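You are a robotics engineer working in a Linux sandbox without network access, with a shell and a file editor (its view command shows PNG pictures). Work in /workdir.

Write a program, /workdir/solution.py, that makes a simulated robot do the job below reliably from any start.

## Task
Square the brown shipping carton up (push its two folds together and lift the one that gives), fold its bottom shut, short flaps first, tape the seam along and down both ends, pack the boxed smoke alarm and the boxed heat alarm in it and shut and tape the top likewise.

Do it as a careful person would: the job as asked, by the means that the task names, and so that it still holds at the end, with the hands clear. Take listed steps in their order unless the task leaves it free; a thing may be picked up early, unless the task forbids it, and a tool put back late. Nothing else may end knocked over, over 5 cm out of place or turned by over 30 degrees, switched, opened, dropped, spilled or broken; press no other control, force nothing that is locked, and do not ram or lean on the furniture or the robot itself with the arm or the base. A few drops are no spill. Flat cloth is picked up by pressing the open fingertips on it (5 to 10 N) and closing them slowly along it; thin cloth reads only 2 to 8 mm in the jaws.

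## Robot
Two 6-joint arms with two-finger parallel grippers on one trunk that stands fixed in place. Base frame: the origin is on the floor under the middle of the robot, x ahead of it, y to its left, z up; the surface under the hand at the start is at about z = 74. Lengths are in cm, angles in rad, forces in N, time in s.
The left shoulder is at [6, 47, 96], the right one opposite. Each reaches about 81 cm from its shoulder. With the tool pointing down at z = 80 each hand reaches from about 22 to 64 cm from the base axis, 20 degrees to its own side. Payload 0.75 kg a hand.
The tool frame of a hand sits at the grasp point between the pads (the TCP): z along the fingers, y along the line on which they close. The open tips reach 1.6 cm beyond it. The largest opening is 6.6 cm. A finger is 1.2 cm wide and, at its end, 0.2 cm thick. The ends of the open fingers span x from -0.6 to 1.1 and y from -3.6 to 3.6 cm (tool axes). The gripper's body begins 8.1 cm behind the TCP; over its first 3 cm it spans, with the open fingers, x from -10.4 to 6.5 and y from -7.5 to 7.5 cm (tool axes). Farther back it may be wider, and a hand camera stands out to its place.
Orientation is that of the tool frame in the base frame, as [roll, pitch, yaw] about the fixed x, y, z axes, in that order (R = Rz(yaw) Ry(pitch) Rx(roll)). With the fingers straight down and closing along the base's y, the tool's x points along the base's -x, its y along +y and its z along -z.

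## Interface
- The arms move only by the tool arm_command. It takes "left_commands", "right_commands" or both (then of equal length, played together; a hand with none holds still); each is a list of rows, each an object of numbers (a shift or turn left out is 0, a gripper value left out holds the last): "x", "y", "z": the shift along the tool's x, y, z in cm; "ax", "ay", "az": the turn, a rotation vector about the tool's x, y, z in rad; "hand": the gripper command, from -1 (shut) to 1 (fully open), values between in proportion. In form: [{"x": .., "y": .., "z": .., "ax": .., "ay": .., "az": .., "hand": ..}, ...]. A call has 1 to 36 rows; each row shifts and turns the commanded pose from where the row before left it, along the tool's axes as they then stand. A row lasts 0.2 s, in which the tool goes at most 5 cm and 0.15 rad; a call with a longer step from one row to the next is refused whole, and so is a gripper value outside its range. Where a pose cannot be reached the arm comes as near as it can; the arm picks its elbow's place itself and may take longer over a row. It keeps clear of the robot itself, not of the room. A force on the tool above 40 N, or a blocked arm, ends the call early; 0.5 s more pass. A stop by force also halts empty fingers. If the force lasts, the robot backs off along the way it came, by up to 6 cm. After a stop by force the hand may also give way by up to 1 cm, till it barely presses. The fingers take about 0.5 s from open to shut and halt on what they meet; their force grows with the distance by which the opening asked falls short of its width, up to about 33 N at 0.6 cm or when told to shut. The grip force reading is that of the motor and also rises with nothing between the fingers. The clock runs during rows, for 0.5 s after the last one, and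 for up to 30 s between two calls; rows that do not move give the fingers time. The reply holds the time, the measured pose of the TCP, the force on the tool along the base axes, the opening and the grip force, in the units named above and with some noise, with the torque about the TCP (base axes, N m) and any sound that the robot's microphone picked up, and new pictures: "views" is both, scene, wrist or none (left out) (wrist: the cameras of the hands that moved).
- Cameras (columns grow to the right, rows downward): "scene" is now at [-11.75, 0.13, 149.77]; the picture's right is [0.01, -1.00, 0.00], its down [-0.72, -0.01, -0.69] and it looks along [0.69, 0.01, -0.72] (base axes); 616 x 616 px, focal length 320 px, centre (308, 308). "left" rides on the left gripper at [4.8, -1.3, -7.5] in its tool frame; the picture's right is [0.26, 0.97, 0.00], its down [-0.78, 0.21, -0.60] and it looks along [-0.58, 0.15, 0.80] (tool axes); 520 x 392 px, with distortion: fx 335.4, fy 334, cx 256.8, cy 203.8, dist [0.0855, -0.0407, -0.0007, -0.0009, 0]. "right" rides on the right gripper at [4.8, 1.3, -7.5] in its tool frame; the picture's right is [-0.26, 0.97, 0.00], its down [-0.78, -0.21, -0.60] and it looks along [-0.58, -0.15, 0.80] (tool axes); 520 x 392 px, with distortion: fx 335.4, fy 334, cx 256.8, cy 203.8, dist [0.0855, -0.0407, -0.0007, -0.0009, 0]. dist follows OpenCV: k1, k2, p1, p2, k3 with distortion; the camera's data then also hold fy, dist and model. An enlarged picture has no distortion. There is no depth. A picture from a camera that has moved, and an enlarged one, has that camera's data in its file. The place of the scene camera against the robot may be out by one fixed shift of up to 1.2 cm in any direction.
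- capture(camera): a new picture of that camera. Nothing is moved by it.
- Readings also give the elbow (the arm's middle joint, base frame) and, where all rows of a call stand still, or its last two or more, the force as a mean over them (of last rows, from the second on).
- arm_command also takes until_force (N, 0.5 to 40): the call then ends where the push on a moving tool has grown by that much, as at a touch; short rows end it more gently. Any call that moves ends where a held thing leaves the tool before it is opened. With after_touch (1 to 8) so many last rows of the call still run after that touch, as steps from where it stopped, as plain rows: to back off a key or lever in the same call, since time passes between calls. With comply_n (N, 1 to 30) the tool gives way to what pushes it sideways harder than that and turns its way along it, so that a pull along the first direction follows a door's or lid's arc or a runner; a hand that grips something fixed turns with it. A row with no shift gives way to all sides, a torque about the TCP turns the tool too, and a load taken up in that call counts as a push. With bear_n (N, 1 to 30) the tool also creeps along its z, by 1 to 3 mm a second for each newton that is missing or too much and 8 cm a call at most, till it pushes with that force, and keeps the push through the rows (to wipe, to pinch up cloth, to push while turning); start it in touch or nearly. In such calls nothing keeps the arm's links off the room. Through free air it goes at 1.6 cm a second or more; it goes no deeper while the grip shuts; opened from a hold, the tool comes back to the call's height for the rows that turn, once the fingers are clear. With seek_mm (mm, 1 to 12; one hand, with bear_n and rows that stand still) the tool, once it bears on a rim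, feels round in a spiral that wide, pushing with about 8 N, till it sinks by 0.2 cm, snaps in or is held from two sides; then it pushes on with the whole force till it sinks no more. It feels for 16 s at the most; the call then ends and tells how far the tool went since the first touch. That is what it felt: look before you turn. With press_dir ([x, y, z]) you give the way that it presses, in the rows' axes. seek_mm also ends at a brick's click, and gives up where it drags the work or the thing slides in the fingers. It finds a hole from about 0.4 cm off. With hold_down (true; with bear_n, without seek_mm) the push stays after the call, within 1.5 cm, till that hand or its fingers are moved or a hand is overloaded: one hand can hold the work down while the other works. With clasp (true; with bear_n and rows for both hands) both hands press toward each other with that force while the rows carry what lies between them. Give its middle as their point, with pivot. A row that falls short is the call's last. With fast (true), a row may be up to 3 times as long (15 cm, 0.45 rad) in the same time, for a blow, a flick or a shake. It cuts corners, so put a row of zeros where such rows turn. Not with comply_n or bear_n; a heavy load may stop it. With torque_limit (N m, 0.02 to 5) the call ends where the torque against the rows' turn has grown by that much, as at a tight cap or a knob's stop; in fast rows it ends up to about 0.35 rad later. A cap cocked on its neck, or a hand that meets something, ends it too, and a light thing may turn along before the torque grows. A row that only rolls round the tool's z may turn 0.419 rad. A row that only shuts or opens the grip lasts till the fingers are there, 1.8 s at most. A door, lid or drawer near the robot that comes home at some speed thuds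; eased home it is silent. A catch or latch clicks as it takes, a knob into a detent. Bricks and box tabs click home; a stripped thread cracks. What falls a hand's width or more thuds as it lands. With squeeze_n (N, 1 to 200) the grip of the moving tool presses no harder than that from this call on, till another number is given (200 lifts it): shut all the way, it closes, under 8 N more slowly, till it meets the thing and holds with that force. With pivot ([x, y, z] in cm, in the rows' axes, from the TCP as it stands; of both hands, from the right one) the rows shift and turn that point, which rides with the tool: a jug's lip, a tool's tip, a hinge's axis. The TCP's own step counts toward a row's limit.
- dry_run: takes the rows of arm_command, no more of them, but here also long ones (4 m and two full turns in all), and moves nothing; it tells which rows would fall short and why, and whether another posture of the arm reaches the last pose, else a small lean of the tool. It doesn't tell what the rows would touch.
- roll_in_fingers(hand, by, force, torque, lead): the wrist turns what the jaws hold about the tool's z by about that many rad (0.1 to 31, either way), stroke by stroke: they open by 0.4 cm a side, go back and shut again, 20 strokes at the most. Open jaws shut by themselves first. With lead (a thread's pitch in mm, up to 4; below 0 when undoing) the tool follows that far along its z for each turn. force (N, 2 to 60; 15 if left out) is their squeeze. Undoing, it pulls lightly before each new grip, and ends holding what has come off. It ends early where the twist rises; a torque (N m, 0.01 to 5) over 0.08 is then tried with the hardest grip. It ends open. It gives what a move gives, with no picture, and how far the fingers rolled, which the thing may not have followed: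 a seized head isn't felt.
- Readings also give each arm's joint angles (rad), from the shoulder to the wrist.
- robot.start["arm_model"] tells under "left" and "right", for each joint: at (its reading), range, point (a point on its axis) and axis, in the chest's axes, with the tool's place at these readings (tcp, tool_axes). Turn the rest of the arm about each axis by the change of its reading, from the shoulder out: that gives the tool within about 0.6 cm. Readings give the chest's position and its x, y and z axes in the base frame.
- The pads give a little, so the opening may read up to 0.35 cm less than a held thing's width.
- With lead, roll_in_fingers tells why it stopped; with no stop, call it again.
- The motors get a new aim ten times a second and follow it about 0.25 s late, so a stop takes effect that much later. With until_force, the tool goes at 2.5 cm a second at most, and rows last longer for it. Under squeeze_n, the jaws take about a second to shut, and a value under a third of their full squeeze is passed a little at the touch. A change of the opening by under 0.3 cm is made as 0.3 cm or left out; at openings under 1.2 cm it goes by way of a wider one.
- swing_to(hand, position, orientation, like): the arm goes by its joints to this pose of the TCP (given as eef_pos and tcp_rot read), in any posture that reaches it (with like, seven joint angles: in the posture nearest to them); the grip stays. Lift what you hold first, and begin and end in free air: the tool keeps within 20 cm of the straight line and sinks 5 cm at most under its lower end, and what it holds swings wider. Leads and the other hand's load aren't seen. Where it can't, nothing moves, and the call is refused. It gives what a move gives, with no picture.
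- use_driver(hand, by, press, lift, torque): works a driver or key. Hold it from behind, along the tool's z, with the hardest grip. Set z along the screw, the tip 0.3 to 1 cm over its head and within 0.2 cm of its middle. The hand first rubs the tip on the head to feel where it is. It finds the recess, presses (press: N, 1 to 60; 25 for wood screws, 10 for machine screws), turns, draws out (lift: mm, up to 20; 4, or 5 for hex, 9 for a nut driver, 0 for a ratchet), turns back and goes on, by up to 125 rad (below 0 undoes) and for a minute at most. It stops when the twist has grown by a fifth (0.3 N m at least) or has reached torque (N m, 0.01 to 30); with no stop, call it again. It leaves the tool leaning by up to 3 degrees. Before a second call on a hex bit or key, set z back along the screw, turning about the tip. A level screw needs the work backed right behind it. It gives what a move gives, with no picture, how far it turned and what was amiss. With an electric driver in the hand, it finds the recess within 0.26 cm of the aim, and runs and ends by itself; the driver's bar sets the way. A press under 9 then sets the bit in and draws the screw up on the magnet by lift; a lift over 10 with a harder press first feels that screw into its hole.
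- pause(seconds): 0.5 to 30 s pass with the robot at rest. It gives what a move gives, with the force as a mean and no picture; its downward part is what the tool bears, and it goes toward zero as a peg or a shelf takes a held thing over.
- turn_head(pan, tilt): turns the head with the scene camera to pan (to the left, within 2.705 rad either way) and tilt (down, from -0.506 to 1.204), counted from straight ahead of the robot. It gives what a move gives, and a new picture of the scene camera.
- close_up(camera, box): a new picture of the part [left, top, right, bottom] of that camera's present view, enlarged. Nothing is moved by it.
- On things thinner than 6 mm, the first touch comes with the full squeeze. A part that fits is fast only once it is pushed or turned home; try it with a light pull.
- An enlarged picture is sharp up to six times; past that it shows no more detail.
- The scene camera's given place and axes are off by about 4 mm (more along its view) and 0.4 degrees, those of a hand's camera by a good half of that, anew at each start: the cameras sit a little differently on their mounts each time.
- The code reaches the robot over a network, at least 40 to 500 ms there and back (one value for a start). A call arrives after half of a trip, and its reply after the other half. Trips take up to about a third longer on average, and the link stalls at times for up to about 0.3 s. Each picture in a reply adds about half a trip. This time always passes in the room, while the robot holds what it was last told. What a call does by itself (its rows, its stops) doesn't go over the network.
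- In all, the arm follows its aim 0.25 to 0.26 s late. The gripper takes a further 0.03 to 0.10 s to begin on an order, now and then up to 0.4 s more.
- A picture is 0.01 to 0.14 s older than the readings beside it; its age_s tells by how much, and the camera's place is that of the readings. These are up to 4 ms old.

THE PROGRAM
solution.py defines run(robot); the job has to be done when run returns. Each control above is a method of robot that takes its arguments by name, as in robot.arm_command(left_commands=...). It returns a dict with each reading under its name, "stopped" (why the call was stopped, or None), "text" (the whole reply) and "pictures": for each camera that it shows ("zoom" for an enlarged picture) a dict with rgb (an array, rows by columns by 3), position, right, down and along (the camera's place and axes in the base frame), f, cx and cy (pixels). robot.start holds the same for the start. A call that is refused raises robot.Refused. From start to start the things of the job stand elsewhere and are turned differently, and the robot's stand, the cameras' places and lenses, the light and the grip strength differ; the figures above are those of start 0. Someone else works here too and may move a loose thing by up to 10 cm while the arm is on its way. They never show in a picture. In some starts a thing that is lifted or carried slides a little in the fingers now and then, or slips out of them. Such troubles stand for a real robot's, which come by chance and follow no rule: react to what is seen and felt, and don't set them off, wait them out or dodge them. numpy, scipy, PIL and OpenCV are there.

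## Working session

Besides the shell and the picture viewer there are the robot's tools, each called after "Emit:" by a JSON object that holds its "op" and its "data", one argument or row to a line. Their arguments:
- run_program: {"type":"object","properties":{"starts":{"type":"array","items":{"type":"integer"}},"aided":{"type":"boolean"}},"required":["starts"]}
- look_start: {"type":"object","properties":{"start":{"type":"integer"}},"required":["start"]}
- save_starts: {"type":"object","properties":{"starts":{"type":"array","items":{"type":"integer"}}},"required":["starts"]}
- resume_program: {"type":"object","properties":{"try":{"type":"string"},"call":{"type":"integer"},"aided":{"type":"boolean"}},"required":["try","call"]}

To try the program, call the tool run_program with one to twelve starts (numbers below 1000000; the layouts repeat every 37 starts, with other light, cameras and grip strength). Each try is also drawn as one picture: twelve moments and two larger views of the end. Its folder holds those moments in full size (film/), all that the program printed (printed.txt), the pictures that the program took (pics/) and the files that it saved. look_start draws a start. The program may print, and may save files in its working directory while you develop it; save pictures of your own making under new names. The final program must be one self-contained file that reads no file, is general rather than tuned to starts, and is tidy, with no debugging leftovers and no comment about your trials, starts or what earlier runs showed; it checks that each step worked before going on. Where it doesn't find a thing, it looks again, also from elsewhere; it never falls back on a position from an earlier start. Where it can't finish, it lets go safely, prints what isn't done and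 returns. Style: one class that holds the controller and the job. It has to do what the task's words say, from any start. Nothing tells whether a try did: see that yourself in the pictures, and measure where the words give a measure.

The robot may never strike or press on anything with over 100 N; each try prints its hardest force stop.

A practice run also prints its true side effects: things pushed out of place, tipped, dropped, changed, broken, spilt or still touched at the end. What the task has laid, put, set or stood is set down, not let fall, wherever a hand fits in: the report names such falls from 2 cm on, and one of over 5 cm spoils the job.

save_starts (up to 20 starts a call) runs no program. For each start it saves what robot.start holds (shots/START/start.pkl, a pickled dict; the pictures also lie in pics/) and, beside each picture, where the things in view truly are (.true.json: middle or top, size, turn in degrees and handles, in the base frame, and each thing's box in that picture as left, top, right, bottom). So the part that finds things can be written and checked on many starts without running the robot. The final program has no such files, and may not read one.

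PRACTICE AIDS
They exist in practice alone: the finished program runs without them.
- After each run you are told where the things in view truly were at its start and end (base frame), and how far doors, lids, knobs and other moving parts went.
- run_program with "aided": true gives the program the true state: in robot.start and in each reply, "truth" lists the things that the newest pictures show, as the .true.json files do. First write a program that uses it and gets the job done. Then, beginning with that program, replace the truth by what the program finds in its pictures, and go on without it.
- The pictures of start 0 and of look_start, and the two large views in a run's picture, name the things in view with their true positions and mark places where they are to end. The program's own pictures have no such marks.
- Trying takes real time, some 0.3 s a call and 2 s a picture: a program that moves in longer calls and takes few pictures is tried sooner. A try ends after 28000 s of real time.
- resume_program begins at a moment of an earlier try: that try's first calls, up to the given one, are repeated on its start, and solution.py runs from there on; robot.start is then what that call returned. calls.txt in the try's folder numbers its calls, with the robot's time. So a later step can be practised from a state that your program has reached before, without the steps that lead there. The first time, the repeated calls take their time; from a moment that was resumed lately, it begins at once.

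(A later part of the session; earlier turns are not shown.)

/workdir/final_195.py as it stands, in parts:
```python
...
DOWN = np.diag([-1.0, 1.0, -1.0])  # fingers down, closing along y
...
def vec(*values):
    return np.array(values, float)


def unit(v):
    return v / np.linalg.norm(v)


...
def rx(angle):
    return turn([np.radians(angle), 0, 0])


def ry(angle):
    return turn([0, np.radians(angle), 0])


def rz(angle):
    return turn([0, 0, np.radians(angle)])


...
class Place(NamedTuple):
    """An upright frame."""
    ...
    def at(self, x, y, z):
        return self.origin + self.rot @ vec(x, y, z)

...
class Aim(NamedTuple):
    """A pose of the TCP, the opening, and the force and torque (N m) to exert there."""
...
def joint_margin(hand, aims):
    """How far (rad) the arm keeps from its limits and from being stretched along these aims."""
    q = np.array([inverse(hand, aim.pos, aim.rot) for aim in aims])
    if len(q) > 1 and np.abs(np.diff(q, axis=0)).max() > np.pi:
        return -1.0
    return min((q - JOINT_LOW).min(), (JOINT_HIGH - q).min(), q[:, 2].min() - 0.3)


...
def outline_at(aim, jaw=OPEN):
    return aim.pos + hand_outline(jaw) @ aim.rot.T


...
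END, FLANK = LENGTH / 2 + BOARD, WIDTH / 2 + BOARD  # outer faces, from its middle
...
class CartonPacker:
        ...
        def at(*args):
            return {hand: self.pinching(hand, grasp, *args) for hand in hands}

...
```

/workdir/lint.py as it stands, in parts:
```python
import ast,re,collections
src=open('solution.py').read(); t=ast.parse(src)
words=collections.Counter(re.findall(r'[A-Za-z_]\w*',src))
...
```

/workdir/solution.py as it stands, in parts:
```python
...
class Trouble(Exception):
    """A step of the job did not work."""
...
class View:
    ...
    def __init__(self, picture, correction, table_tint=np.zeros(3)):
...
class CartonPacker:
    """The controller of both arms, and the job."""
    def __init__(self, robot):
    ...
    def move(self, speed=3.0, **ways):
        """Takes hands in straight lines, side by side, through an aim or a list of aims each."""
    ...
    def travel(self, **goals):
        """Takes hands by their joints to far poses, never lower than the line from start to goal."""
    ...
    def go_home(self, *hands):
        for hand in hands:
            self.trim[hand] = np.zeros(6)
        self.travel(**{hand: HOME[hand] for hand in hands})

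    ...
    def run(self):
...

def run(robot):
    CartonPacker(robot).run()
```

View /workdir/m.png

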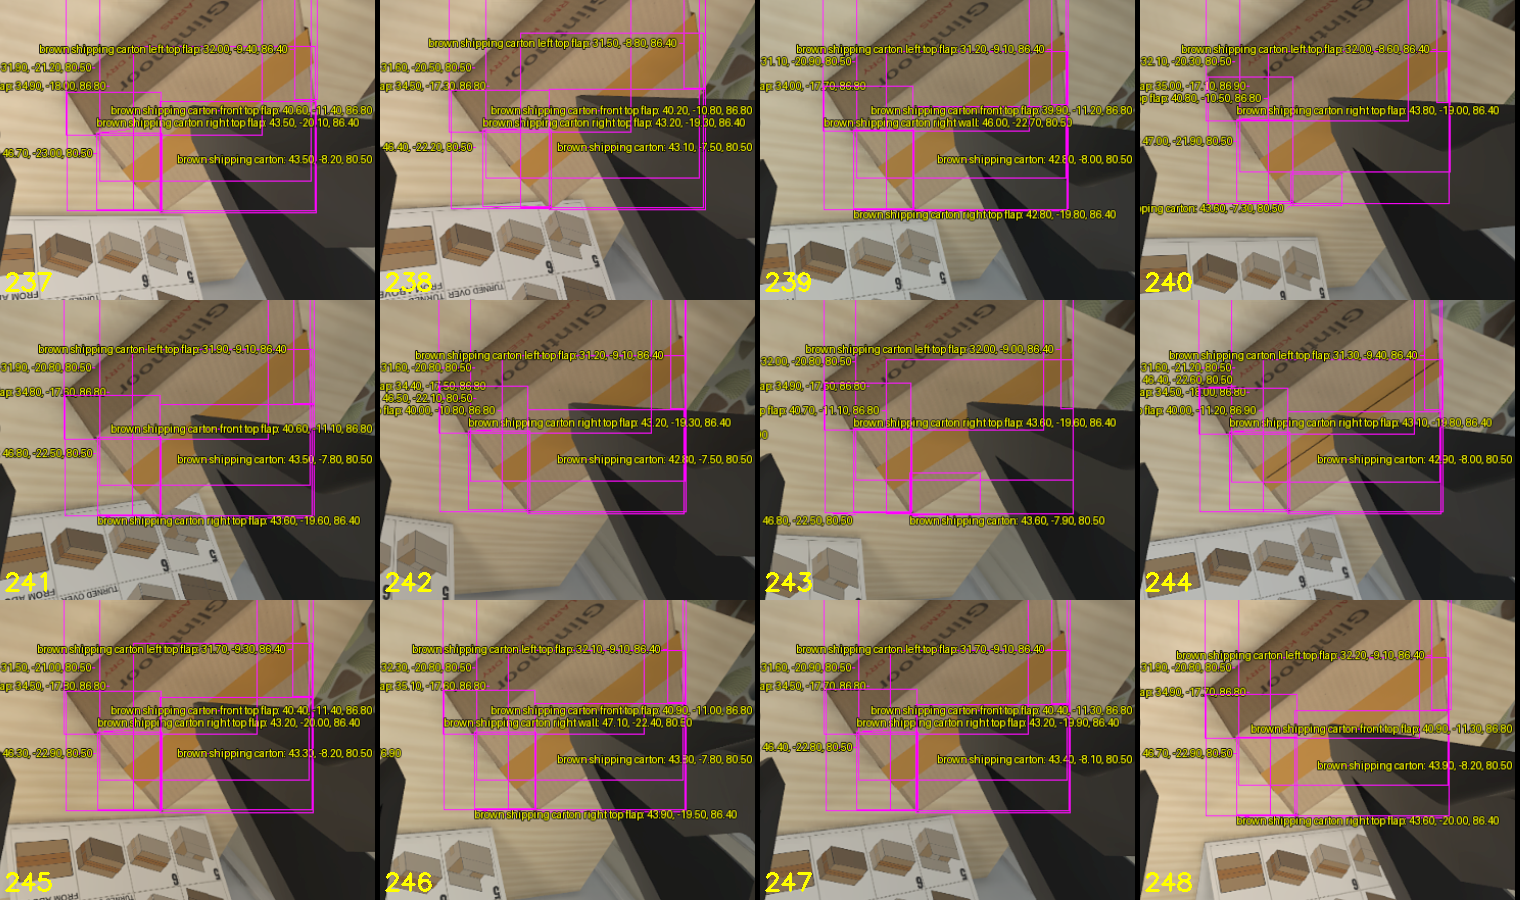

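```bash
cd /workdir; sed -n 1,229p src/a_head.py | grep -n -E '^(def|class|[A-Z_]+ =)|    def ' | cut -c1-170; grep -n -A22 'def travel' src/c_motion.py; grep -n -A12 'def look_from' src/*.py
```

```text
19:SIDE = {"left": 1, "right": -1}
20:OTHER = {"left": "right", "right": "left"}
21:UP = np.array([0.0, 0.0, 1.0])
22:DOWN = np.diag([-1.0, 1.0, -1.0])  # fingers down, closing along y
25:class Trouble(Exception):
29:def vec(*values):
33:def unit(v):
37:def turn(rotvec):
41:def rotvec(rot):
45:def rx(angle):
49:def ry(angle):
53:def rz(angle):
57:def sin(angle):
61:def cos(angle):
65:def wrap(angle, period=360):
69:class Place(NamedTuple):
75:    def rot(self):
78:    def at(self, x, y, z):
81:    def local(self, point):
84:    def raised(self, height):
87:    def level(self, z):
90:    def toward(self, other, share):
94:    def distance(self, other):
98:class Frame(NamedTuple):
104:    def held(cls, pose, grasp):
109:    def local(self, point):
115:SHOULDER = {"left": vec(6, 47, 96), "right": vec(6, -47, 96)}
116:JOINT_SIGN = {"left": vec(-1, 1, 1, -1, 1, -1), "right": np.ones(6)}
117:JOINT_LOW = vec(-3.054, -1.815, 0.035, -3.054, 0.1, -3.054)  # the wrist bends one way only
118:JOINT_HIGH = vec(3.054, 1.221, 3.106, 3.054, 2.199, 3.054)
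120:REACH = 59.5  # from shoulder to wrist; a straighter arm follows poorly
121:STIFFNESS = vec(74, 270, 280, 74, 160, 11)  # N m / rad
122:FRICTION = vec(2.8, 0.6, 7.1, 3.8, 4.5, 2.6) / 1000  # rad by which a moving joint trails
123:SHOULDER_FRICTION = 0.029  # more of it, per metre that the hand reaches out
124:SAG = 9.2  # weight of the hand that the controller does not make up for
125:OPEN = 6.6
128:def forward(hand, q):
142:def inverse(hand, pos, rot):
155:class Aim(NamedTuple):
163:    def touching(cls, point, rot, tip, jaw=None, force=(0, 0, 0)):
168:    def shifted(self, shift):
171:    def slack(self):
174:    def toward(self, other, share):
179:    def steps_to(self, other, shift, angle):
186:def offset_pose(hand, pose, offset):
191:def joint_margin(hand, aims):
199:def drawn_in(hand, aim):
207:def hand_outline(jaw):
219:def outline_at(aim, jaw=OPEN):
223:def leaning(hand, lean, roll=0, forward_lean=0):
229:HOME = {hand: Aim(vec(30, side * 40, 112), leaning(hand, 20, -60)) for hand, side in SIDE.items()}
131:    def travel(self, **goals):
132-        """Takes hands by their joints to far poses, never lower than the line from start to goal."""
133-        ends = {hand: [inverse(hand, aim.pos, aim.rot) for aim in (self.aim[hand], goal)]
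134-                for hand, goal in goals.items()}
135-        count = 2 + int(max((np.abs(b - a) * vec(15, 13, 11, 8, 8, 7.5)).max() for a, b in ends.values()))
136-        outline, shares, steps = hand_outline(OPEN), np.linspace(0, 1, count + 1), {}
137-        for hand, (start, end) in ends.items():
138-            poses = [forward(hand, start + share * (end - start))[:2] for share in shares]
139-            lows = np.array([pos[2] + (outline @ rot[2]).min() for pos, rot in poses])
140-            lifts = np.maximum(lows[0] + shares * (lows[-1] - lows[0]) - lows, 0)
141-            steps[hand] = [self.aim[hand].toward(goals[hand], share)._replace(pos=pos + lift * UP, rot=rot)
142-                           for share, (pos, rot), lift in zip(shares, poses, lifts)][1:]
143-        self.play(steps)
144-
145-    def settle(self, *hands, limit=1.7):
146-        """Trims the commands until hands in free air read what they are aimed at."""
147-        self.check_arrival(*hands, limit=limit)
148-        for _ in range(3):
149-            off = [hand for hand in hands if np.linalg.norm(self.miss(hand)) > 0.15]
150-            if not off:
151-                return
152-            for hand in off:
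153-                aim, pose = self.aim[hand], self.measured(hand)
src/d_see.py:22:    def look_from(self, hand):
src/d_see.py-23-        """What the camera of a hand at rest shows."""
src/d_see.py-24-        picture = self.robot.close_up(camera=hand, box=HAND_VIEW)["pictures"]["zoom"]
src/d_see.py-25-        read, pose = self.reading(hand), self.measured(hand)
src/d_see.py-26-        rot = pose.rot @ read.rot.T
src/d_see.py-27-        placed = {axis: rot @ picture[axis] for axis in ("right", "down", "along")}
src/d_see.py-28-        placed["position"] = pose.pos + rot @ (picture["position"] - read.pos)
src/d_see.py-29-        return View({**picture, **placed}, np.zeros(6), self.table_tint)
src/d_see.py-30-
src/d_see.py-31-    def face(self, pan=0.0, tilt=1.1):
src/d_see.py-32-        self.reply = self.robot.turn_head(pan=pan, tilt=tilt)
src/d_see.py-33-        self.overview = View(self.reply["pictures"]["scene"], self.correction, self.table_tint)
src/d_see.py-34-
```

```bash
cd /workdir && cat > x25.py <<'EOF'
from final_195 import *
from itertools import product
carton=Place(vec(37.6,-14.6,86.4),48)
spot=carton.at(0,-END,-5); n=-carton.rot[:,1]
cam=vec(4.8,1.3,-7.5); along=unit(vec(-0.58,-0.15,0.80)); up=unit(vec(0.78,0.21,0.60))
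best=[]
for yaw,pitch,lean,x,y,z in product(range(0,360,15),(-30,-15,0,15,30),(-45,-30,-15,0,15,30),(44,48,52,56),(-44,-38,-32),(98,104)):
    rot=rx(lean)@ry(pitch)@rz(yaw)@DOWN; pos=vec(x,y,z)
    c=pos+rot@cam; d=spot-c; L=np.linalg.norm(d); d=d/L
    dt=d@rot
    off=np.degrees(np.arccos(dt@unit(along+0.25*up)))
    if off>10 or -d@n<0.55: continue
    aim=Aim(pos,rot); o=outline_at(aim)
    if o[:,0].max()>64: continue
    m=joint_margin("right",[aim])
    if m>0.25: best.append((round(-d@n,2),round(m,2),round(L),yaw,pitch,lean,x,y,z,round(o[:,2].min())))
for b in sorted(best,reverse=True)[:12]: print(b)
EOF
python3 x25.py
```

```text
(np.float64(0.75), np.float64(0.52), 37, 135, 0, 30, 56, -44, 98, 95)
(np.float64(0.75), np.float64(0.26), 37, 150, 0, 30, 56, -44, 98, 95)
(np.float64(0.73), np.float64(0.36), 33, 150, 0, 30, 56, -38, 98, 95)
(np.float64(0.72), np.float64(0.62), 33, 135, 0, 30, 56, -38, 98, 95)
(np.float64(0.71), np.float64(0.39), 36, 120, 15, 30, 52, -44, 98, 96)
(np.float64(0.7), np.float64(0.45), 31, 135, 15, 30, 52, -38, 98, 96)
(np.float64(0.7), np.float64(0.25), 33, 195, 0, 30, 56, -38, 98, 95)
(np.float64(0.69), np.float64(0.47), 36, 135, 0, 30, 52, -44, 98, 95)
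(np.float64(0.68), np.float64(0.48), 41, 135, 0, 30, 56, -44, 104, 101)
(np.float64(0.68), np.float64(0.45), 32, 120, 15, 30, 52, -38, 98, 96)
(np.float64(0.68), np.float64(0.39), 36, 105, 15, 30, 52, -44, 98, 96)
(np.float64(0.68), np.float64(0.36), 41, 150, 0, 30, 56, -44, 104, 101)
```

```bash
cd /workdir && grep -n -A28 'def persist' final_195.py; python3 - <<'EOF'
s=open('final_195.py').read()
s=s.replace('''def run(robot):
    CartonPacker(robot).run()''','''def run(robot):
    def noisy(self, text):
        Exception.__init__(self, text)
        print("trouble:", text)
    Trouble.__init__ = noisy
    packer = CartonPacker(robot)
    packer.run()
    packer.travel(right=Aim(vec(54, -39, 108), rx(30) @ rz(135) @ DOWN))
    packer.move(right=Aim(vec(54, -39, 99), rx(30) @ rz(135) @ DOWN))
    cv2.imwrite("far_wall.png", robot.capture(camera="right")["pictures"]["right"]["rgb"][..., ::-1])
    packer.move(right=Aim(vec(54, -39, 108), rx(30) @ rz(135) @ DOWN))
    packer.go_home("right")''')
open('solution.py','w').write(s)
EOF
head -20 solution.py; tail -15 solution.py
```

```text
804:    def persist(self, action, *args, tries=4):
805-        """Does something that begins by looking, and begins it again if it goes wrong."""
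806-        for tries_left in reversed(range(tries)):
807-            self.regain_commands()
808-            try:
809-                return action(*args)
810-            except Trouble as trouble:
811-                if not tries_left:
812-                    raise
813-                self.clear_hands()
814-
815-    # ------------------------------------------------------------------------ looking
816-
817-    def look(self, centre=None, size=0):
818-        """The scene, or so many centimetres all round a point of it."""
819-        if centre is None or self.overview is None:
820-            picture = self.robot.capture(camera="scene")["pictures"]["scene"]
821-            self.overview = View(picture, self.correction, self.table_tint)
822-        if centre is None:
823-            return self.overview
824-        limit = vec(*self.overview.tint.shape[1::-1])
825-        half = min(size * self.overview.scale(centre), limit.min() / 2)
826-        middle = np.clip(self.overview.pixels(centre), half, limit - half)
827-        box = np.r_[middle - half, middle + half].astype(int).tolist()
828-        return View(self.robot.close_up(camera="scene", box=box)["pictures"]["zoom"], self.correction, self.table_tint)
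829-
830-    def look_at(self, shape, place, *form):
831-        points = np.vstack(sum(shape(UP, *form).values(), []))
832-        low, high = points.min(axis=0), points.max(axis=0)
"""Erects a flat shipping carton, tapes its bottom, packs two boxed alarms and tapes its top.

Lengths are in cm, forces in N and angles in degrees, except for joint angles (rad).
A carton's frame has y along the seam, z up, and its origin in the middle of the
opening that faces up, level with the hinges of the short flaps.
"""
import re
from contextlib import suppress
from functools import cache, partial
from itertools import cycle, product, takewhile
from typing import NamedTuple, Optional

import cv2
import numpy as np
from numpy.lib.stride_tricks import sliding_window_view
from scipy.optimize import least_squares, minimize
from scipy.spatial.transform import Rotation

SIDE = {"left": 1, "right": -1}
OTHER = {"left": "right", "right": "left"}
                return


def run(robot):
    def noisy(self, text):
        Exception.__init__(self, text)
        print("trouble:", text)
    Trouble.__init__ = noisy
    packer = CartonPacker(robot)
    packer.run()
    packer.travel(right=Aim(vec(54, -39, 108), rx(30) @ rz(135) @ DOWN))
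    packer.move(right=Aim(vec(54, -39, 99), rx(30) @ rz(135) @ DOWN))
    cv2.imwrite("far_wall.png", robot.capture(camera="right")["pictures"]["right"]["rgb"][..., ::-1])
    packer.move(right=Aim(vec(54, -39, 108), rx(30) @ rz(135) @ DOWN))
    packer.go_home("right")
```

Emit:
{"op": "run_program", "data": {
  "starts": [249,250,251,252,253,254,255,256,257,258,259,260]
}}

```text
start 249: the program ran to its end; ended at 863 s after 469 calls; force stops 0; side effects: none; picture: runs/196_start249/film.png
truly, at the start (base frame, cm): brown shipping carton middle [35.9, -17.5, 74.2], turned -86.0 degrees; boxed smoke alarm middle [35.4, 9.4, 79.2], turned 143.0 degrees; brown shipping carton inside top [30.2, -17.9, 82.8], turned -86.0 degrees; boxed heat alarm middle [50.2, 5.0, 79.2], turned -54.0 degrees; brown shipping carton left bottom flap middle [25.4, -14.8, 74.9], turned to 0.0 degrees (shut 90.0, open 0.0); brown shipping carton left wall middle [35.6, -14.0, 74.9], turned to 2.0 degrees (shut 90.0, open 0.0); brown shipping carton front bottom flap middle [25.3, -18.3, 74.2], turned to 0.0 degrees (shut 90.0, open 0.0); brown shipping carton left top flap middle [45.8, -13.3, 74.9], turned to 0.0 degrees (shut 90.0, open 0.0); brown shipping carton back bottom flap middle [26.5, -35.2, 75.2], turned to 0.0 degrees (shut 90.0, open 0.0); brown shipping carton back wall middle [37.1, -34.5, 75.2], turned to 178.0 degrees (shut 90.0, open 0.0); brown shipping carton front top flap middle [46.5, -16.7, 74.2], turned to 0.0 degrees (shut 90.0, open 0.0); brown shipping carton back top flap middle [47.7, -33.7, 75.2], turned to 0.0 degrees (shut 90.0, open 0.0)
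truly, at the end (base frame, cm): brown shipping carton middle [42.9, -7.5, 80.5], turned -42.0 degrees; boxed smoke alarm middle [41.1, -17.3, 79.9], turned 137.0 degrees; boxed heat alarm middle [32.7, -10.0, 79.9], turned -43.0 degrees; brown shipping carton back top flap middle [34.3, -17.3, 86.8], turned to 90.2 degrees (shut 90.0, open 0.0); brown shipping carton right top flap middle [43.0, -19.3, 86.4], turned to 90.0 degrees (shut 90.0, open 0.0); brown shipping carton back wall middle [31.4, -20.5, 80.5], turned to 90.2 degrees (shut 90.0, open 0.0); brown shipping carton right wall middle [46.2, -22.2, 80.5], turned to 89.8 degrees (shut 90.0, open 0.0); brown shipping carton front top flap middle [40.0, -10.8, 86.8], turned to 90.3 degrees (shut 90.0, open 0.0); brown shipping carton left top flap middle [31.3, -8.8, 86.4], turned to 90.0 degrees (shut 90.0, open 0.0)
truly, parts that move: brown shipping carton left bottom flap turns from 90 (shut) to 0 (open) degrees: 0 at the start, 0 to 99.8 on the way, 89.7 at the end; brown shipping carton left wall turns from 90 (shut) to 0 (open) degrees: 2 at the start, 2 to 135 on the way, 89.8 at the end; brown shipping carton front bottom flap turns from 90 (shut) to 0 (open) degrees: 0 at the start, -3.7 to 90.3 on the way, 90 at the end; brown shipping carton left top flap turns from 90 (shut) to 0 (open) degrees: 0 at the start, 0 to 97.2 on the way, 90 at the end; brown shipping carton back bottom flap turns from 90 (shut) to 0 (open) degrees: 0 at the start, -4.3 to 90.3 on the way, 90 at the end; brown shipping carton back wall turns from 90 (shut) to 0 (open) degrees: 178 at the start, 45 to 178 on the way, 90.2 at the end; brown shipping carton front top flap turns from 90 (shut) to 0 (open) degrees: 0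 at the start, -9 to 90.3 on the way, 90.3 at the end; brown shipping carton back top flap turns from 90 (shut) to 0 (open) degrees: 0 at the start, -8.7 to 90.3 on the way, 90.2 at the end

start 250: the program ran to its end; ended at 845 s after 475 calls; force stops 0; side effects: none; picture: runs/196_start250/film.png
truly, at the start (base frame, cm): brown shipping carton middle [38.1, -9.1, 74.2], turned -94.0 degrees; boxed smoke alarm middle [32.9, 25.1, 79.2], turned -140.0 degrees; brown shipping carton inside top [32.4, -8.7, 82.8], turned -94.0 degrees; boxed heat alarm middle [43.8, 10.5, 79.2], turned -11.0 degrees; brown shipping carton left bottom flap middle [28.1, -4.9, 74.9], turned to 0.0 degrees (shut 90.0, open 0.0); brown shipping carton left wall middle [38.3, -5.6, 74.9], turned to 2.0 degrees (shut 90.0, open 0.0); brown shipping carton front bottom flap middle [27.5, -8.4, 74.2], turned to 0.0 degrees (shut 90.0, open 0.0); brown shipping carton back bottom flap middle [26.4, -25.3, 75.2], turned to 0.0 degrees (shut 90.0, open 0.0); brown shipping carton left top flap middle [48.6, -6.3, 74.9], turned to 0.0 degrees (shut 90.0, open 0.0); brown shipping carton back wall middle [37.0, -26.1, 75.2], turned to 178.0 degrees (shut 90.0, open 0.0); brown shipping carton front top flap middle [48.7, -9.8, 74.2], turned to 0.0 degrees (shut 90.0, open 0.0); brown shipping carton back top flap middle [47.6, -26.8, 75.2], turned to 0.0 degrees (shut 90.0, open 0.0)
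truly, at the end (base frame, cm): brown shipping carton middle [43.4, -8.0, 80.5], turned -42.0 degrees; boxed smoke alarm middle [41.9, -18.4, 79.9], turned 135.0 degrees; boxed heat alarm middle [33.6, -10.6, 79.9], turned 136.0 degrees; brown shipping carton back top flap middle [34.8, -17.8, 86.8], turned to 90.2 degrees (shut 90.0, open 0.0); brown shipping carton right top flap middle [43.6, -19.7, 86.4], turned to 90.0 degrees (shut 90.0, open 0.0); brown shipping carton back wall middle [31.9, -21.0, 80.5], turned to 90.2 degrees (shut 90.0, open 0.0); red tape gun middle [42.9, -48.9, 76.9], turned 3.0 degrees; brown shipping carton right wall middle [46.8, -22.6, 80.5], turned to 89.8 degrees (shut 90.0, open 0.0); brown shipping carton front top flap middle [40.6, -11.2, 86.8], turned to 90.3 degrees (shut 90.0, open 0.0); brown shipping carton left top flap middle [31.8, -9.3, 86.4], turned to 90.0 degrees (shut 90.0, open 0.0)
truly, parts that move: brown shipping carton left bottom flap turns from 90 (shut) to 0 (open) degrees: 0 at the start, 0 to 103.5 on the way, 89.7 at the end; brown shipping carton left wall turns from 90 (shut) to 0 (open) degrees: 2 at the start, 2 to 135 on the way, 89.8 at the end; brown shipping carton front bottom flap turns from 90 (shut) to 0 (open) degrees: 0 at the start, -3.4 to 90.3 on the way, 90 at the end; brown shipping carton back bottom flap turns from 90 (shut) to 0 (open) degrees: 0 at the start, -5.1 to 90.3 on the way, 90 at the end; brown shipping carton left top flap turns from 90 (shut) to 0 (open) degrees: 0 at the start, 0 to 97.9 on the way, 90 at the end; brown shipping carton back wall turns from 90 (shut) to 0 (open) degrees: 178 at the start, 45 to 178 on the way, 90.2 at the end; brown shipping carton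 front top flap turns from 90 (shut) to 0 (open) degrees: 0 at the start, -8.3 to 90.3 on the way, 90.3 at the end; brown shipping carton back top flap turns from 90 (shut) to 0 (open) degrees: 0 at the start, -8.2 to 90.3 on the way, 90.2 at the end

start 251: the program ran to its end; ended at 543 s after 388 calls; force stops 1, the hardest at 40 N; side effects: sh smoke is still touched; sh heat is still touched; picture: runs/196_start251/film.png
truly, at the start (base frame, cm): brown shipping carton middle [48.2, -25.0, 74.2], turned -99.0 degrees; boxed smoke alarm middle [38.9, -0.7, 79.2], turned -50.0 degrees; brown shipping carton inside top [42.6, -24.1, 82.8], turned -99.0 degrees; boxed heat alarm middle [51.5, -4.9, 79.2], turned 87.0 degrees; brown shipping carton left bottom flap middle [38.7, -19.9, 74.9], turned to 0.0 degrees (shut 90.0, open 0.0); brown shipping carton front bottom flap middle [37.7, -23.3, 74.2], turned to 0.0 degrees (shut 90.0, open 0.0); brown shipping carton back bottom flap middle [34.9, -40.0, 75.2], turned to 0.0 degrees (shut 90.0, open 0.0); brown shipping carton left wall middle [48.8, -21.5, 74.9], turned to 2.0 degrees (shut 90.0, open 0.0); brown shipping carton back wall middle [45.4, -41.8, 75.2], turned to 178.0 degrees (shut 90.0, open 0.0); brown shipping carton left top flap middle [58.9, -23.2, 74.9], turned to 0.0 degrees (shut 90.0, open 0.0); brown shipping carton front top flap middle [58.7, -26.8, 74.2], turned to 0.0 degrees (shut 90.0, open 0.0); brown shipping carton back top flap middle [55.9, -43.5, 75.2], turned to 0.0 degrees (shut 90.0, open 0.0)
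truly, at the end (base frame, cm): brown shipping carton middle [35.9, 5.8, 74.2], turned -85.0 degrees; boxed smoke alarm middle [-6.6, -3.1, 88.5], turned -92.0 degrees; brown shipping carton inside top [30.2, 5.3, 82.8], turned -85.0 degrees; boxed heat alarm middle [6.7, -2.5, 88.5], turned 90.0 degrees; brown shipping carton back bottom flap middle [26.3, -8.3, 85.2], turned to 0.0 degrees (shut 90.0, open 0.0); brown shipping carton right bottom flap middle [27.2, -13.7, 79.6], turned to 0.1 degrees (shut 90.0, open 0.0); brown shipping carton back wall middle [36.9, -7.4, 85.2], turned to 141.1 degrees (shut 90.0, open 0.0); brown shipping carton right wall middle [37.4, -12.9, 79.6], turned to 38.9 degrees (shut 90.0, open 0.0); brown shipping carton left wall middle [35.4, 11.2, 79.9], turned to 38.9 degrees (shut 90.0, open 0.0); brown shipping carton left bottom flap middle [25.2, 10.4, 79.9], turned to 0.0 degrees (shut 90.0, open 0.0)
truly, parts that move: brown shipping carton left bottom flap turns from 90 (shut) to 0 (open) degrees: 0 at the start, 0 to 0 on the way, 0 at the end; brown shipping carton front bottom flap turns from 90 (shut) to 0 (open) degrees: 0 at the start, 0 to 1.3 on the way, 1.1 at the end; brown shipping carton back bottom flap turns from 90 (shut) to 0 (open) degrees: 0 at the start, 0 to 0 on the way, 0 at the end; brown shipping carton left wall turns from 90 (shut) to 0 (open) degrees: 2 at the start, 2 to 94.9 on the way, 38.9 at the end; brown shipping carton back wall turns from 90 (shut) to 0 (open) degrees: 178 at the start, 85.1 to 178 on the way, 141.1 at the end; brown shipping carton left top flap turns from 90 (shut) to 0 (open) degrees: 0 at the start, 0 to 0 on the way, 0 at the end; brown shipping carton front top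 flap turns from 90 (shut) to 0 (open) degrees: 0 at the start, 0 to 0.1 on the way, 0.1 at the end; brown shipping carton back top flap turns from 90 (shut) to 0 (open) degrees: 0 at the start, 0 to 0 on the way, 0 at the end
trouble: stopped in row 4 (left hand): the force on the tool passed its limit at 40 N (the readings are from after the stop); the commanded pose is now the measured one
trouble: a hand found nothing to rest on
trouble: a hand found nothing to rest on
trouble: a hand found nothing to rest on
trouble: a hand found nothing to rest on
trouble: a hand found nothing to rest on
trouble: a hand found nothing to rest on
trouble: a hand found nothing to rest on
Not done, because a hand found nothing to rest on: squaring the carton up, standing the carton bottom up, folding the bottom shut, taping the bottom, turning the carton over, packing the alarms, folding the top shut, taping the top.

start 252: the program ran to its end; ended at 860 s after 494 calls; force stops 0; side effects: none; picture: runs/196_start252/film.png
truly, at the start (base frame, cm): brown shipping carton middle [37.5, -16.9, 74.2], turned -100.0 degrees; boxed smoke alarm middle [32.8, 5.4, 79.2], turned 35.0 degrees; brown shipping carton inside top [31.9, -15.9, 82.8], turned -100.0 degrees; boxed heat alarm middle [43.5, 8.8, 79.2], turned 91.0 degrees; brown shipping carton back wall middle [34.6, -33.7, 75.2], turned to 178.0 degrees (shut 90.0, open 0.0); brown shipping carton back bottom flap middle [24.1, -31.8, 75.2], turned to 0.0 degrees (shut 90.0, open 0.0); brown shipping carton left wall middle [38.1, -13.5, 74.9], turned to 2.0 degrees (shut 90.0, open 0.0); brown shipping carton front bottom flap middle [27.0, -15.1, 74.2], turned to 0.0 degrees (shut 90.0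, open 0.0); brown shipping carton left bottom flap middle [28.0, -11.7, 74.9], turned to 0.0 degrees (shut 90.0, open 0.0); brown shipping carton back top flap middle [45.0, -35.5, 75.2], turned to 0.0 degrees (shut 90.0, open 0.0); brown shipping carton front top flap middle [48.0, -18.8, 74.2], turned to 0.0 degrees (shut 90.0, open 0.0); brown shipping carton left top flap middle [48.2, -15.2, 74.9], turned to 0.0 degrees (shut 90.0, open 0.0); carton leaflet middle [67.8, -17.9, 87.3], turned -94.0 degrees
truly, at the end (base frame, cm): brown shipping carton middle [43.6, -8.1, 80.5], turned -43.0 degrees; boxed smoke alarm middle [41.7, -18.2, 79.9], turned -47.0 degrees; brown shipping carton inside top [37.7, -14.5, 74.8], turned -43.0 degrees; boxed heat alarm middle [33.6, -10.5, 79.9], turned -46.0 degrees; brown shipping carton back top flap middle [34.8, -17.7, 86.8], turned to 90.2 degrees (shut 90.0, open 0.0); brown shipping carton right top flap middle [43.5, -19.8, 86.4], turned to 90.0 degrees (shut 90.0, open 0.0); brown shipping carton back wall middle [31.9, -20.9, 80.5], turned to 90.2 degrees (shut 90.0, open 0.0); brown shipping carton right wall middle [46.7, -22.7, 80.5], turned to 89.8 degrees (shut 90.0, open 0.0); brown shipping carton front top flap middle [40.7, -11.2, 86.8], turned to 90.2 degrees (shut 90.0, open 0.0); brown shipping carton left top flap middle [31.9, -9.2, 86.4], turned to 90.0 degrees (shut 90.0, open 0.0); red tape gun middle [43.1, -58.8, 76.9], turned 2.0 degrees
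truly, parts that move: brown shipping carton back wall turns from 90 (shut) to 0 (open) degrees: 178 at the start, 45 to 178 on the way, 90.2 at the end; brown shipping carton back bottom flap turns from 90 (shut) to 0 (open) degrees: 0 at the start, -6 to 90.3 on the way, 90 at the end; brown shipping carton left wall turns from 90 (shut) to 0 (open) degrees: 2 at the start, 2 to 135 on the way, 89.8 at the end; brown shipping carton front bottom flap turns from 90 (shut) to 0 (open) degrees: 0 at the start, -4.8 to 90.3 on the way, 90 at the end; brown shipping carton left bottom flap turns from 90 (shut) to 0 (open) degrees: 0 at the start, 0 to 102.3 on the way, 89.7 at the end; brown shipping carton back top flap turns from 90 (shut) to 0 (open) degrees: 0 at the start, -8.8 to 90.3 on the way, 90.2 at the end; brown shipping carton front top flap turns from 90 (shut) to 0 (open) degrees: 0 at the start, -10.7 to 90.2 on the way, 90.2 at the end; brown shipping carton left top flap turns from 90 (shut) to 0 (open) degrees: 0 at the start, -0.1 to 97.7 on the way, 90 at the end

start 253: the program ran to its end; ended at 894 s after 466 calls; force stops 0; side effects: none; picture: runs/196_start253/film.png
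truly, at the start (base frame, cm): brown shipping carton middle [39.0, -5.5, 74.2], turned -90.0 degrees; boxed smoke alarm middle [32.1, 23.0, 79.2], turned -50.0 degrees; brown shipping carton inside top [33.3, -5.5, 82.8], turned -90.0 degrees; boxed heat alarm middle [49.2, 20.3, 79.2], turned 155.0 degrees; brown shipping carton left bottom flap middle [28.8, -2.0, 74.9], turned to 0.0 degrees (shut 90.0, open 0.0); brown shipping carton front bottom flap middle [28.4, -5.5, 74.2], turned to 0.0 degrees (shut 90.0, open 0.0); brown shipping carton left wall middle [39.0, -2.0, 74.9], turned to 2.0 degrees (shut 90.0, open 0.0); brown shipping carton back bottom flap middle [28.4, -22.5, 75.2], turned to 0.0 degrees (shut 90.0, open 0.0); brown shipping carton back wall middle [39.0, -22.5, 75.2], turned to 178.0 degrees (shut 90.0, open 0.0); brown shipping carton left top flap middle [49.2, -2.0, 74.9], turned to 0.0 degrees (shut 90.0, open 0.0); brown shipping carton front top flap middle [49.6, -5.5, 74.2], turned to 0.0 degrees (shut 90.0, open 0.0); brown shipping carton back top flap middle [49.6, -22.5, 75.2], turned to 0.0 degrees (shut 90.0, open 0.0)
truly, at the end (base frame, cm): brown shipping carton middle [44.1, -6.9, 80.5], turned -38.0 degrees; boxed smoke alarm middle [42.6, -16.7, 79.9], turned -33.0 degrees; boxed heat alarm middle [33.8, -9.8, 79.9], turned 145.0 degrees; brown shipping carton back top flap middle [36.1, -17.2, 86.8], turned to 90.1 degrees (shut 90.0, open 0.0); brown shipping carton right top flap middle [44.9, -18.6, 86.4], turned to 90.0 degrees (shut 90.0, open 0.0); brown shipping carton back wall middle [33.4, -20.6, 80.5], turned to 90.2 degrees (shut 90.0, open 0.0); red tape gun middle [43.2, -48.2, 76.9], turned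 7.0 degrees; brown shipping carton front top flap middle [41.5, -10.3, 86.8], turned to 90.3 degrees (shut 90.0, open 0.0); brown shipping carton left top flap middle [32.6, -8.9, 86.4], turned to 90.0 degrees (shut 90.0, open 0.0); brown shipping carton right wall middle [48.3, -21.3, 80.5], turned to 89.8 degrees (shut 90.0, open 0.0)
truly, parts that move: brown shipping carton left bottom flap turns from 90 (shut) to 0 (open) degrees: 0 at the start, 0 to 99.6 on the way, 89.7 at the end; brown shipping carton front bottom flap turns from 90 (shut) to 0 (open) degrees: 0 at the start, -4.7 to 90.3 on the way, 90 at the end; brown shipping carton left wall turns from 90 (shut) to 0 (open) degrees: 2 at the start, 2 to 135 on the way, 89.8 at the end; brown shipping carton back bottom flap turns from 90 (shut) to 0 (open) degrees: 0 at the start, -2.2 to 90.3 on the way, 90 at the end; brown shipping carton back wall turns from 90 (shut) to 0 (open) degrees: 178 at the start, 45 to 178 on the way, 90.2 at the end; brown shipping carton left top flap turns from 90 (shut) to 0 (open) degrees: 0 at the start, 0 to 97.8 on the way, 90 at the end; brown shipping carton front top flap turns from 90 (shut) to 0 (open) degrees: 0 at the start, -5.9 to 90.3 on the way, 90.3 at the end; brown shipping carton back top flap turns from 90 (shut) to 0 (open) degrees: 0 at the start, -7.8 to 90.3 on the way, 90.1 at the end

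start 254: the program ran to its end; ended at 988 s after 490 calls; force stops 0; side effects: none; picture: runs/196_start254/film.png
truly, at the start (base frame, cm): brown shipping carton middle [38.7, -14.5, 74.2], turned -93.0 degrees; boxed smoke alarm middle [32.1, 10.6, 79.2], turned -107.0 degrees; brown shipping carton inside top [33.0, -14.2, 82.8], turned -93.0 degrees; boxed heat alarm middle [51.2, 16.9, 79.2], turned 48.0 degrees; brown shipping carton left bottom flap middle [28.6, -10.5, 74.9], turned to 0.0 degrees (shut 90.0, open 0.0); brown shipping carton front bottom flap middle [28.0, -13.9, 74.2], turned to 0.0 degrees (shut 90.0, open 0.0); brown shipping carton left wall middle [38.8, -11.0, 74.9], turned to 2.0 degrees (shut 90.0, open 0.0); brown shipping carton back bottom flap middle [27.2, -30.9, 75.2], turned to 0.0 degrees (shut 90.0, open 0.0); brown shipping carton back wall middle [37.8, -31.4, 75.2], turned to 178.0 degrees (shut 90.0, open 0.0); brown shipping carton left top flap middle [49.1, -11.5, 74.9], turned to 0.0 degrees (shut 90.0, open 0.0); brown shipping carton front top flap middle [49.3, -15.0, 74.2], turned to 0.0 degrees (shut 90.0, open 0.0); brown shipping carton back top flap middle [48.4, -32.0, 75.2], turned to 0.0 degrees (shut 90.0, open 0.0)
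truly, at the end (base frame, cm): brown shipping carton middle [43.6, -7.8, 80.5], turned -41.0 degrees; boxed smoke alarm middle [42.1, -17.7, 79.9], turned 136.0 degrees; boxed heat alarm middle [33.7, -10.3, 79.9], turned 136.0 degrees; brown shipping carton back top flap middle [35.1, -17.6, 86.8], turned to 89.4 degrees (shut 90.0, open 0.0); brown shipping carton right top flap middle [43.8, -19.5, 86.4], turned to 89.9 degrees (shut 90.0, open 0.0); brown shipping carton back wall middle [32.2, -20.9, 80.5], turned to 90.3 degrees (shut 90.0, open 0.0); brown shipping carton right wall middle [47.0, -22.4, 80.5], turned to 89.7 degrees (shut 90.0, open 0.0); brown shipping carton front top flap middle [40.8, -11.0, 86.8], turned to 90.1 degrees (shut 90.0, open 0.0); brown shipping carton left top flap middle [32.0, -9.1, 86.4], turned to 89.9 degrees (shut 90.0, open 0.0); red tape gun middle [43.3, -53.8, 76.9], turned 3.0 degrees
truly, parts that move: brown shipping carton left bottom flap turns from 90 (shut) to 0 (open) degrees: 0 at the start, 0 to 99.7 on the way, 89.7 at the end; brown shipping carton front bottom flap turns from 90 (shut) to 0 (open) degrees: 0 at the start, -2.9 to 90.3 on the way, 90 at the end; brown shipping carton left wall turns from 90 (shut) to 0 (open) degrees: 2 at the start, 2 to 135 on the way, 89.7 at the end; brown shipping carton back bottom flap turns from 90 (shut) to 0 (open) degrees: 0 at the start, -6.1 to 90.3 on the way, 90 at the end; brown shipping carton back wall turns from 90 (shut) to 0 (open) degrees: 178 at the start, 45 to 178 on the way, 90.3 at the end; brown shipping carton left top flap turns from 90 (shut) to 0 (open) degrees: 0 at the start, 0 to 97.9 on the way, 89.9 at the end; brown shipping carton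 front top flap turns from 90 (shut) to 0 (open) degrees: 0 at the start, -9.4 to 90.3 on the way, 90.1 at the end; brown shipping carton back top flap turns from 90 (shut) to 0 (open) degrees: 0 at the start, -5.5 to 90.3 on the way, 89.4 at the end

start 255: the program ran to its end; ended at 923 s after 482 calls; force stops 0; side effects: none; picture: runs/196_start255/film.png
truly, at the start (base frame, cm): brown shipping carton middle [39.0, -10.5, 74.2], turned -90.0 degrees; boxed smoke alarm middle [56.2, 16.9, 79.2], turned 121.0 degrees; brown shipping carton inside top [33.3, -10.5, 82.8], turned -90.0 degrees; boxed heat alarm middle [31.6, 8.6, 79.2], turned -70.0 degrees; brown shipping carton left bottom flap middle [28.8, -7.0, 74.9], turned to 0.0 degrees (shut 90.0, open 0.0); brown shipping carton left wall middle [39.0, -7.0, 74.9], turned to 2.0 degrees (shut 90.0, open 0.0); brown shipping carton front bottom flap middle [28.4, -10.5, 74.2], turned to 0.0 degrees (shut 90.0, open 0.0); brown shipping carton back bottom flap middle [28.4, -27.5, 75.2], turned to 0.0 degrees (shut 90.0, open 0.0); brown shipping carton back wall middle [39.0, -27.5, 75.2], turned to 178.0 degrees (shut 90.0, open 0.0); brown shipping carton left top flap middle [49.2, -7.0, 74.9], turned to 0.0 degrees (shut 90.0, open 0.0); brown shipping carton front top flap middle [49.6, -10.5, 74.2], turned to 0.0 degrees (shut 90.0, open 0.0); brown shipping carton back top flap middle [49.6, -27.5, 75.2], turned to 0.0 degrees (shut 90.0, open 0.0)
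truly, at the end (base frame, cm): brown shipping carton middle [42.7, -7.7, 80.5], turned -40.0 degrees; boxed smoke alarm middle [32.7, -10.6, 79.9], turned 137.0 degrees; brown shipping carton inside top [37.1, -14.3, 74.8], turned -40.0 degrees; boxed heat alarm middle [41.1, -18.3, 79.9], turned -44.0 degrees; brown shipping carton back top flap middle [34.3, -17.7, 86.8], turned to 90.2 degrees (shut 90.0, open 0.0); brown shipping carton right top flap middle [43.2, -19.4, 86.4], turned to 90.0 degrees (shut 90.0, open 0.0); brown shipping carton back wall middle [31.6, -21.0, 80.5], turned to 90.1 degrees (shut 90.0, open 0.0); brown shipping carton right wall middle [46.5, -22.2, 80.5], turned to 89.9 degrees (shut 90.0, open 0.0); brown shipping carton front top flap middle [39.9, -11.0, 86.8], turned to 90.3 degrees (shut 90.0, open 0.0); brown shipping carton left top flap middle [31.1, -9.3, 86.4], turned to 90.0 degrees (shut 90.0, open 0.0); red tape gun middle [43.5, -53.8, 76.9], turned 2.0 degrees; brown shipping carton back bottom flap middle [34.3, -17.7, 74.2], turned to 90.0 degrees (shut 90.0, open 0.0)
truly, parts that move: brown shipping carton left bottom flap turns from 90 (shut) to 0 (open) degrees: 0 at the start, 0 to 99.8 on the way, 89.7 at the end; brown shipping carton left wall turns from 90 (shut) to 0 (open) degrees: 2 at the start, 2 to 135 on the way, 89.9 at the end; brown shipping carton front bottom flap turns from 90 (shut) to 0 (open) degrees: 0 at the start, -4.5 to 90.3 on the way, 90 at the end; brown shipping carton back bottom flap turns from 90 (shut) to 0 (open) degrees: 0 at the start, -6.2 to 90.3 on the way, 90 at the end; brown shipping carton back wall turns from 90 (shut) to 0 (open) degrees: 178 at the start, 45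 to 178 on the way, 90.1 at the end; brown shipping carton left top flap turns from 90 (shut) to 0 (open) degrees: 0 at the start, 0 to 96.8 on the way, 90 at the end; brown shipping carton front top flap turns from 90 (shut) to 0 (open) degrees: 0 at the start, -11 to 90.3 on the way, 90.3 at the end; brown shipping carton back top flap turns from 90 (shut) to 0 (open) degrees: 0 at the start, -8.4 to 90.3 on the way, 90.2 at the end

start 256: the program ran to its end; ended at 1156 s after 547 calls; force stops 0; side effects: none; picture: runs/196_start256/film.png
truly, at the start (base frame, cm): brown shipping carton middle [37.2, -23.4, 74.2], turned -71.0 degrees; boxed smoke alarm middle [36.0, 7.2, 79.2], turned 104.0 degrees; brown shipping carton inside top [31.8, -25.2, 82.8], turned -71.0 degrees; boxed heat alarm middle [47.0, 4.3, 79.2], turned -91.0 degrees; brown shipping carton left top flap middle [45.7, -16.7, 74.9], turned to 0.0 degrees (shut 90.0, open 0.0); brown shipping carton left wall middle [36.0, -20.1, 74.9], turned to 2.0 degrees (shut 90.0, open 0.0); brown shipping carton left bottom flap middle [26.3, -23.4, 74.9], turned to 0.0 degrees (shut 90.0, open 0.0); brown shipping carton front bottom flap middle [27.1, -26.9, 74.2], turned to 0.0 degrees (shut 90.0, open 0.0); brown shipping carton front top flap middle [47.2, -19.9, 74.2], turned to 0.0 degrees (shut 90.0, open 0.0); brown shipping carton back bottom flap middle [32.6, -42.9, 75.2], turned to 0.0 degrees (shut 90.0, open 0.0); brown shipping carton back wall middle [42.7, -39.4, 75.2], turned to 178.0 degrees (shut 90.0, open 0.0); brown shipping carton back top flap middle [52.8, -36.0, 75.2], turned to 0.0 degrees (shut 90.0, open 0.0)
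truly, at the end (base frame, cm): brown shipping carton middle [43.2, -8.1, 80.5], turned -41.0 degrees; boxed smoke alarm middle [41.7, -18.1, 79.9], turned 141.0 degrees; boxed heat alarm middle [33.1, -10.6, 79.9], turned -41.0 degrees; brown shipping carton back top flap middle [34.7, -18.0, 86.9], turned to 89.2 degrees (shut 90.0, open 0.0); brown shipping carton right top flap middle [43.5, -19.8, 86.4], turned to 89.9 degrees (shut 90.0, open 0.0); brown shipping carton back wall middle [31.8, -21.2, 80.5], turned to 90.1 degrees (shut 90.0, open 0.0); brown shipping carton front top flap middle [40.4, -11.4, 86.8], turned to 90.2 degrees (shut 90.0, open 0.0); brown shipping carton right wall middle [46.7, -22.7, 80.5], turned to 89.9 degrees (shut 90.0, open 0.0); brown shipping carton left top flap middle [31.6, -9.5, 86.4], turned to 89.9 degrees (shut 90.0, open 0.0); red tape gun middle [43.2, -63.6, 76.9], turned 6.0 degrees
truly, parts that move: brown shipping carton left top flap turns from 90 (shut) to 0 (open) degrees: 0 at the start, 0 to 96.4 on the way, 89.9 at the end; brown shipping carton left wall turns from 90 (shut) to 0 (open) degrees: 2 at the start, 2 to 135 on the way, 89.9 at the end; brown shipping carton left bottom flap turns from 90 (shut) to 0 (open) degrees: 0 at the start, 0 to 99.2 on the way, 89.7 at the end; brown shipping carton front bottom flap turns from 90 (shut) to 0 (open) degrees: 0 at the start, -4.7 to 90.3 on the way, 90 at the end; brown shipping carton front top flap turns from 90 (shut) to 0 (open) degrees: 0 at the start, -8 to 90.3 on the way, 90.2 at the end; brown shipping carton back bottom flap turns from 90 (shut) to 0 (open) degrees: 0 at the start, -3.2 to 90.3 on the way, 90 at the end; brown shipping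 carton back wall turns from 90 (shut) to 0 (open) degrees: 178 at the start, 45 to 178 on the way, 90.1 at the end; brown shipping carton back top flap turns from 90 (shut) to 0 (open) degrees: 0 at the start, -6.4 to 90.3 on the way, 89.2 at the end
trouble: the tape has a gap or ends short

start 257: the program ran to its end; ended at 968 s after 471 calls; force stops 0; side effects: none; picture: runs/196_start257/film.png
truly, at the start (base frame, cm): brown shipping carton middle [43.2, -9.6, 74.2], turned -118.0 degrees; boxed smoke alarm middle [51.1, 11.2, 79.2], turned 46.0 degrees; brown shipping carton inside top [38.1, -6.9, 82.8], turned -118.0 degrees; boxed heat alarm middle [39.3, 25.1, 79.2], turned -82.0 degrees; brown shipping carton back wall middle [35.3, -24.6, 75.2], turned to 178.0 degrees (shut 90.0, open 0.0); brown shipping carton back bottom flap middle [25.8, -19.6, 75.2], turned to 0.0 degrees (shut 90.0, open 0.0); brown shipping carton back top flap middle [44.7, -29.5, 75.2], turned to 0.0 degrees (shut 90.0, open 0.0); brown shipping carton left wall middle [44.8, -6.4, 74.9], turned to 2.0 degrees (shut 90.0, open 0.0); brown shipping carton front bottom flap middle [33.7, -4.6, 74.2], turned to 0.0 degrees (shut 90.0, open 0.0); brown shipping carton left bottom flap middle [35.7, -1.7, 74.9], turned to 0.0 degrees (shut 90.0, open 0.0); brown shipping carton front top flap middle [52.6, -14.5, 74.2], turned to 0.0 degrees (shut 90.0, open 0.0); brown shipping carton left top flap middle [53.9, -11.2, 74.9], turned to 0.0 degrees (shut 90.0, open 0.0); red tape gun middle [42.4, -48.8, 76.9], turned 5.0 degrees; carton leaflet middle [73.0, -7.0, 87.3], turned -85.0 degrees
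truly, at the end (base frame, cm): brown shipping carton middle [43.2, -8.0, 80.5], turned -43.0 degrees; boxed smoke alarm middle [33.5, -10.5, 79.9], turned 134.0 degrees; boxed heat alarm middle [41.6, -18.0, 79.9], turned 134.0 degrees; brown shipping carton back top flap middle [34.3, -17.5, 86.8], turned to 90.1 degrees (shut 90.0, open 0.0); brown shipping carton right top flap middle [43.0, -19.7, 86.4], turned to 90.0 degrees (shut 90.0, open 0.0); brown shipping carton back wall middle [31.3, -20.7, 80.5], turned to 90.2 degrees (shut 90.0, open 0.0); brown shipping carton right wall middle [46.1, -22.7, 80.5], turned to 89.8 degrees (shut 90.0, open 0.0); red tape gun middle [43.2, -48.7, 76.9], turned 5.0 degrees; brown shipping carton front top flap middle [40.2, -11.1, 86.8], turned to 90.3 degrees (shut 90.0, open 0.0); brown shipping carton left top flap middle [31.5, -8.9, 86.4], turned to 90.0 degrees (shut 90.0, open 0.0)
truly, parts that move: brown shipping carton back wall turns from 90 (shut) to 0 (open) degrees: 178 at the start, 45 to 178 on the way, 90.2 at the end; brown shipping carton back bottom flap turns from 90 (shut) to 0 (open) degrees: 0 at the start, -4.9 to 90.3 on the way, 90 at the end; brown shipping carton back top flap turns from 90 (shut) to 0 (open) degrees: 0 at the start, -7.2 to 90.3 on the way, 90.1 at the end; brown shipping carton left wall turns from 90 (shut) to 0 (open) degrees: 2 at the start, 2 to 135 on the way, 89.8 at the end; brown shipping carton front bottom flap turns from 90 (shut) to 0 (open) degrees: 0 at the start, -2.2 to 90.3 on the way, 90 at the end; brown shipping carton left bottom flap turns from 90 (shut) to 0 (open) degrees: 0 at the start, 0 to 104.3 on the way, 89.7 at the end; brown shipping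 carton front top flap turns from 90 (shut) to 0 (open) degrees: 0 at the start, -8.5 to 90.3 on the way, 90.3 at the end; brown shipping carton left top flap turns from 90 (shut) to 0 (open) degrees: 0 at the start, 0 to 97.9 on the way, 90 at the end

start 258: the program ran to its end; ended at 1050 s after 497 calls; force stops 0; side effects: none; picture: runs/196_start258/film.png
truly, at the start (base frame, cm): brown shipping carton middle [41.4, -3.0, 74.2], turned -81.0 degrees; boxed smoke alarm middle [34.7, 19.5, 79.2], turned 150.0 degrees; brown shipping carton inside top [35.7, -3.8, 82.8], turned -81.0 degrees; boxed heat alarm middle [57.3, 16.9, 79.2], turned 160.0 degrees; brown shipping carton front bottom flap middle [30.9, -4.6, 74.2], turned to 0.0 degrees (shut 90.0, open 0.0); brown shipping carton left bottom flap middle [30.7, -1.1, 74.9], turned to 0.0 degrees (shut 90.0, open 0.0); brown shipping carton back bottom flap middle [33.5, -21.4, 75.2], turned to 0.0 degrees (shut 90.0, open 0.0); brown shipping carton left wall middle [40.8, 0.5, 74.9], turned to 2.0 degrees (shut 90.0, open 0.0); brown shipping carton back wall middle [44.0, -19.7, 75.2], turned to 178.0 degrees (shut 90.0, open 0.0); brown shipping carton front top flap middle [51.9, -1.3, 74.2], turned to 0.0 degrees (shut 90.0, open 0.0); brown shipping carton left top flap middle [50.9, 2.1, 74.9], turned to 0.0 degrees (shut 90.0, open 0.0); brown shipping carton back top flap middle [54.5, -18.1, 75.2], turned to 0.0 degrees (shut 90.0, open 0.0)
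truly, at the end (base frame, cm): brown shipping carton middle [43.1, -8.1, 80.5], turned -43.0 degrees; boxed smoke alarm middle [41.5, -18.0, 79.9], turned 140.0 degrees; boxed heat alarm middle [32.8, -10.2, 79.9], turned 139.0 degrees; brown shipping carton back top flap middle [34.3, -17.7, 86.8], turned to 89.9 degrees (shut 90.0, open 0.0); brown shipping carton right top flap middle [42.9, -19.8, 86.4], turned to 89.9 degrees (shut 90.0, open 0.0); brown shipping carton back wall middle [31.3, -20.8, 80.5], turned to 90.3 degrees (shut 90.0, open 0.0); brown shipping carton right wall middle [46.1, -22.8, 80.5], turned to 89.7 degrees (shut 90.0, open 0.0); brown shipping carton front top flap middle [40.2, -11.2, 86.8], turned to 90.2 degrees (shut 90.0, open 0.0); brown shipping carton left top flap middle [31.5, -9.1, 86.4], turned to 89.9 degrees (shut 90.0, open 0.0); red tape gun middle [48.1, -53.8, 76.9], turned 6.0 degrees
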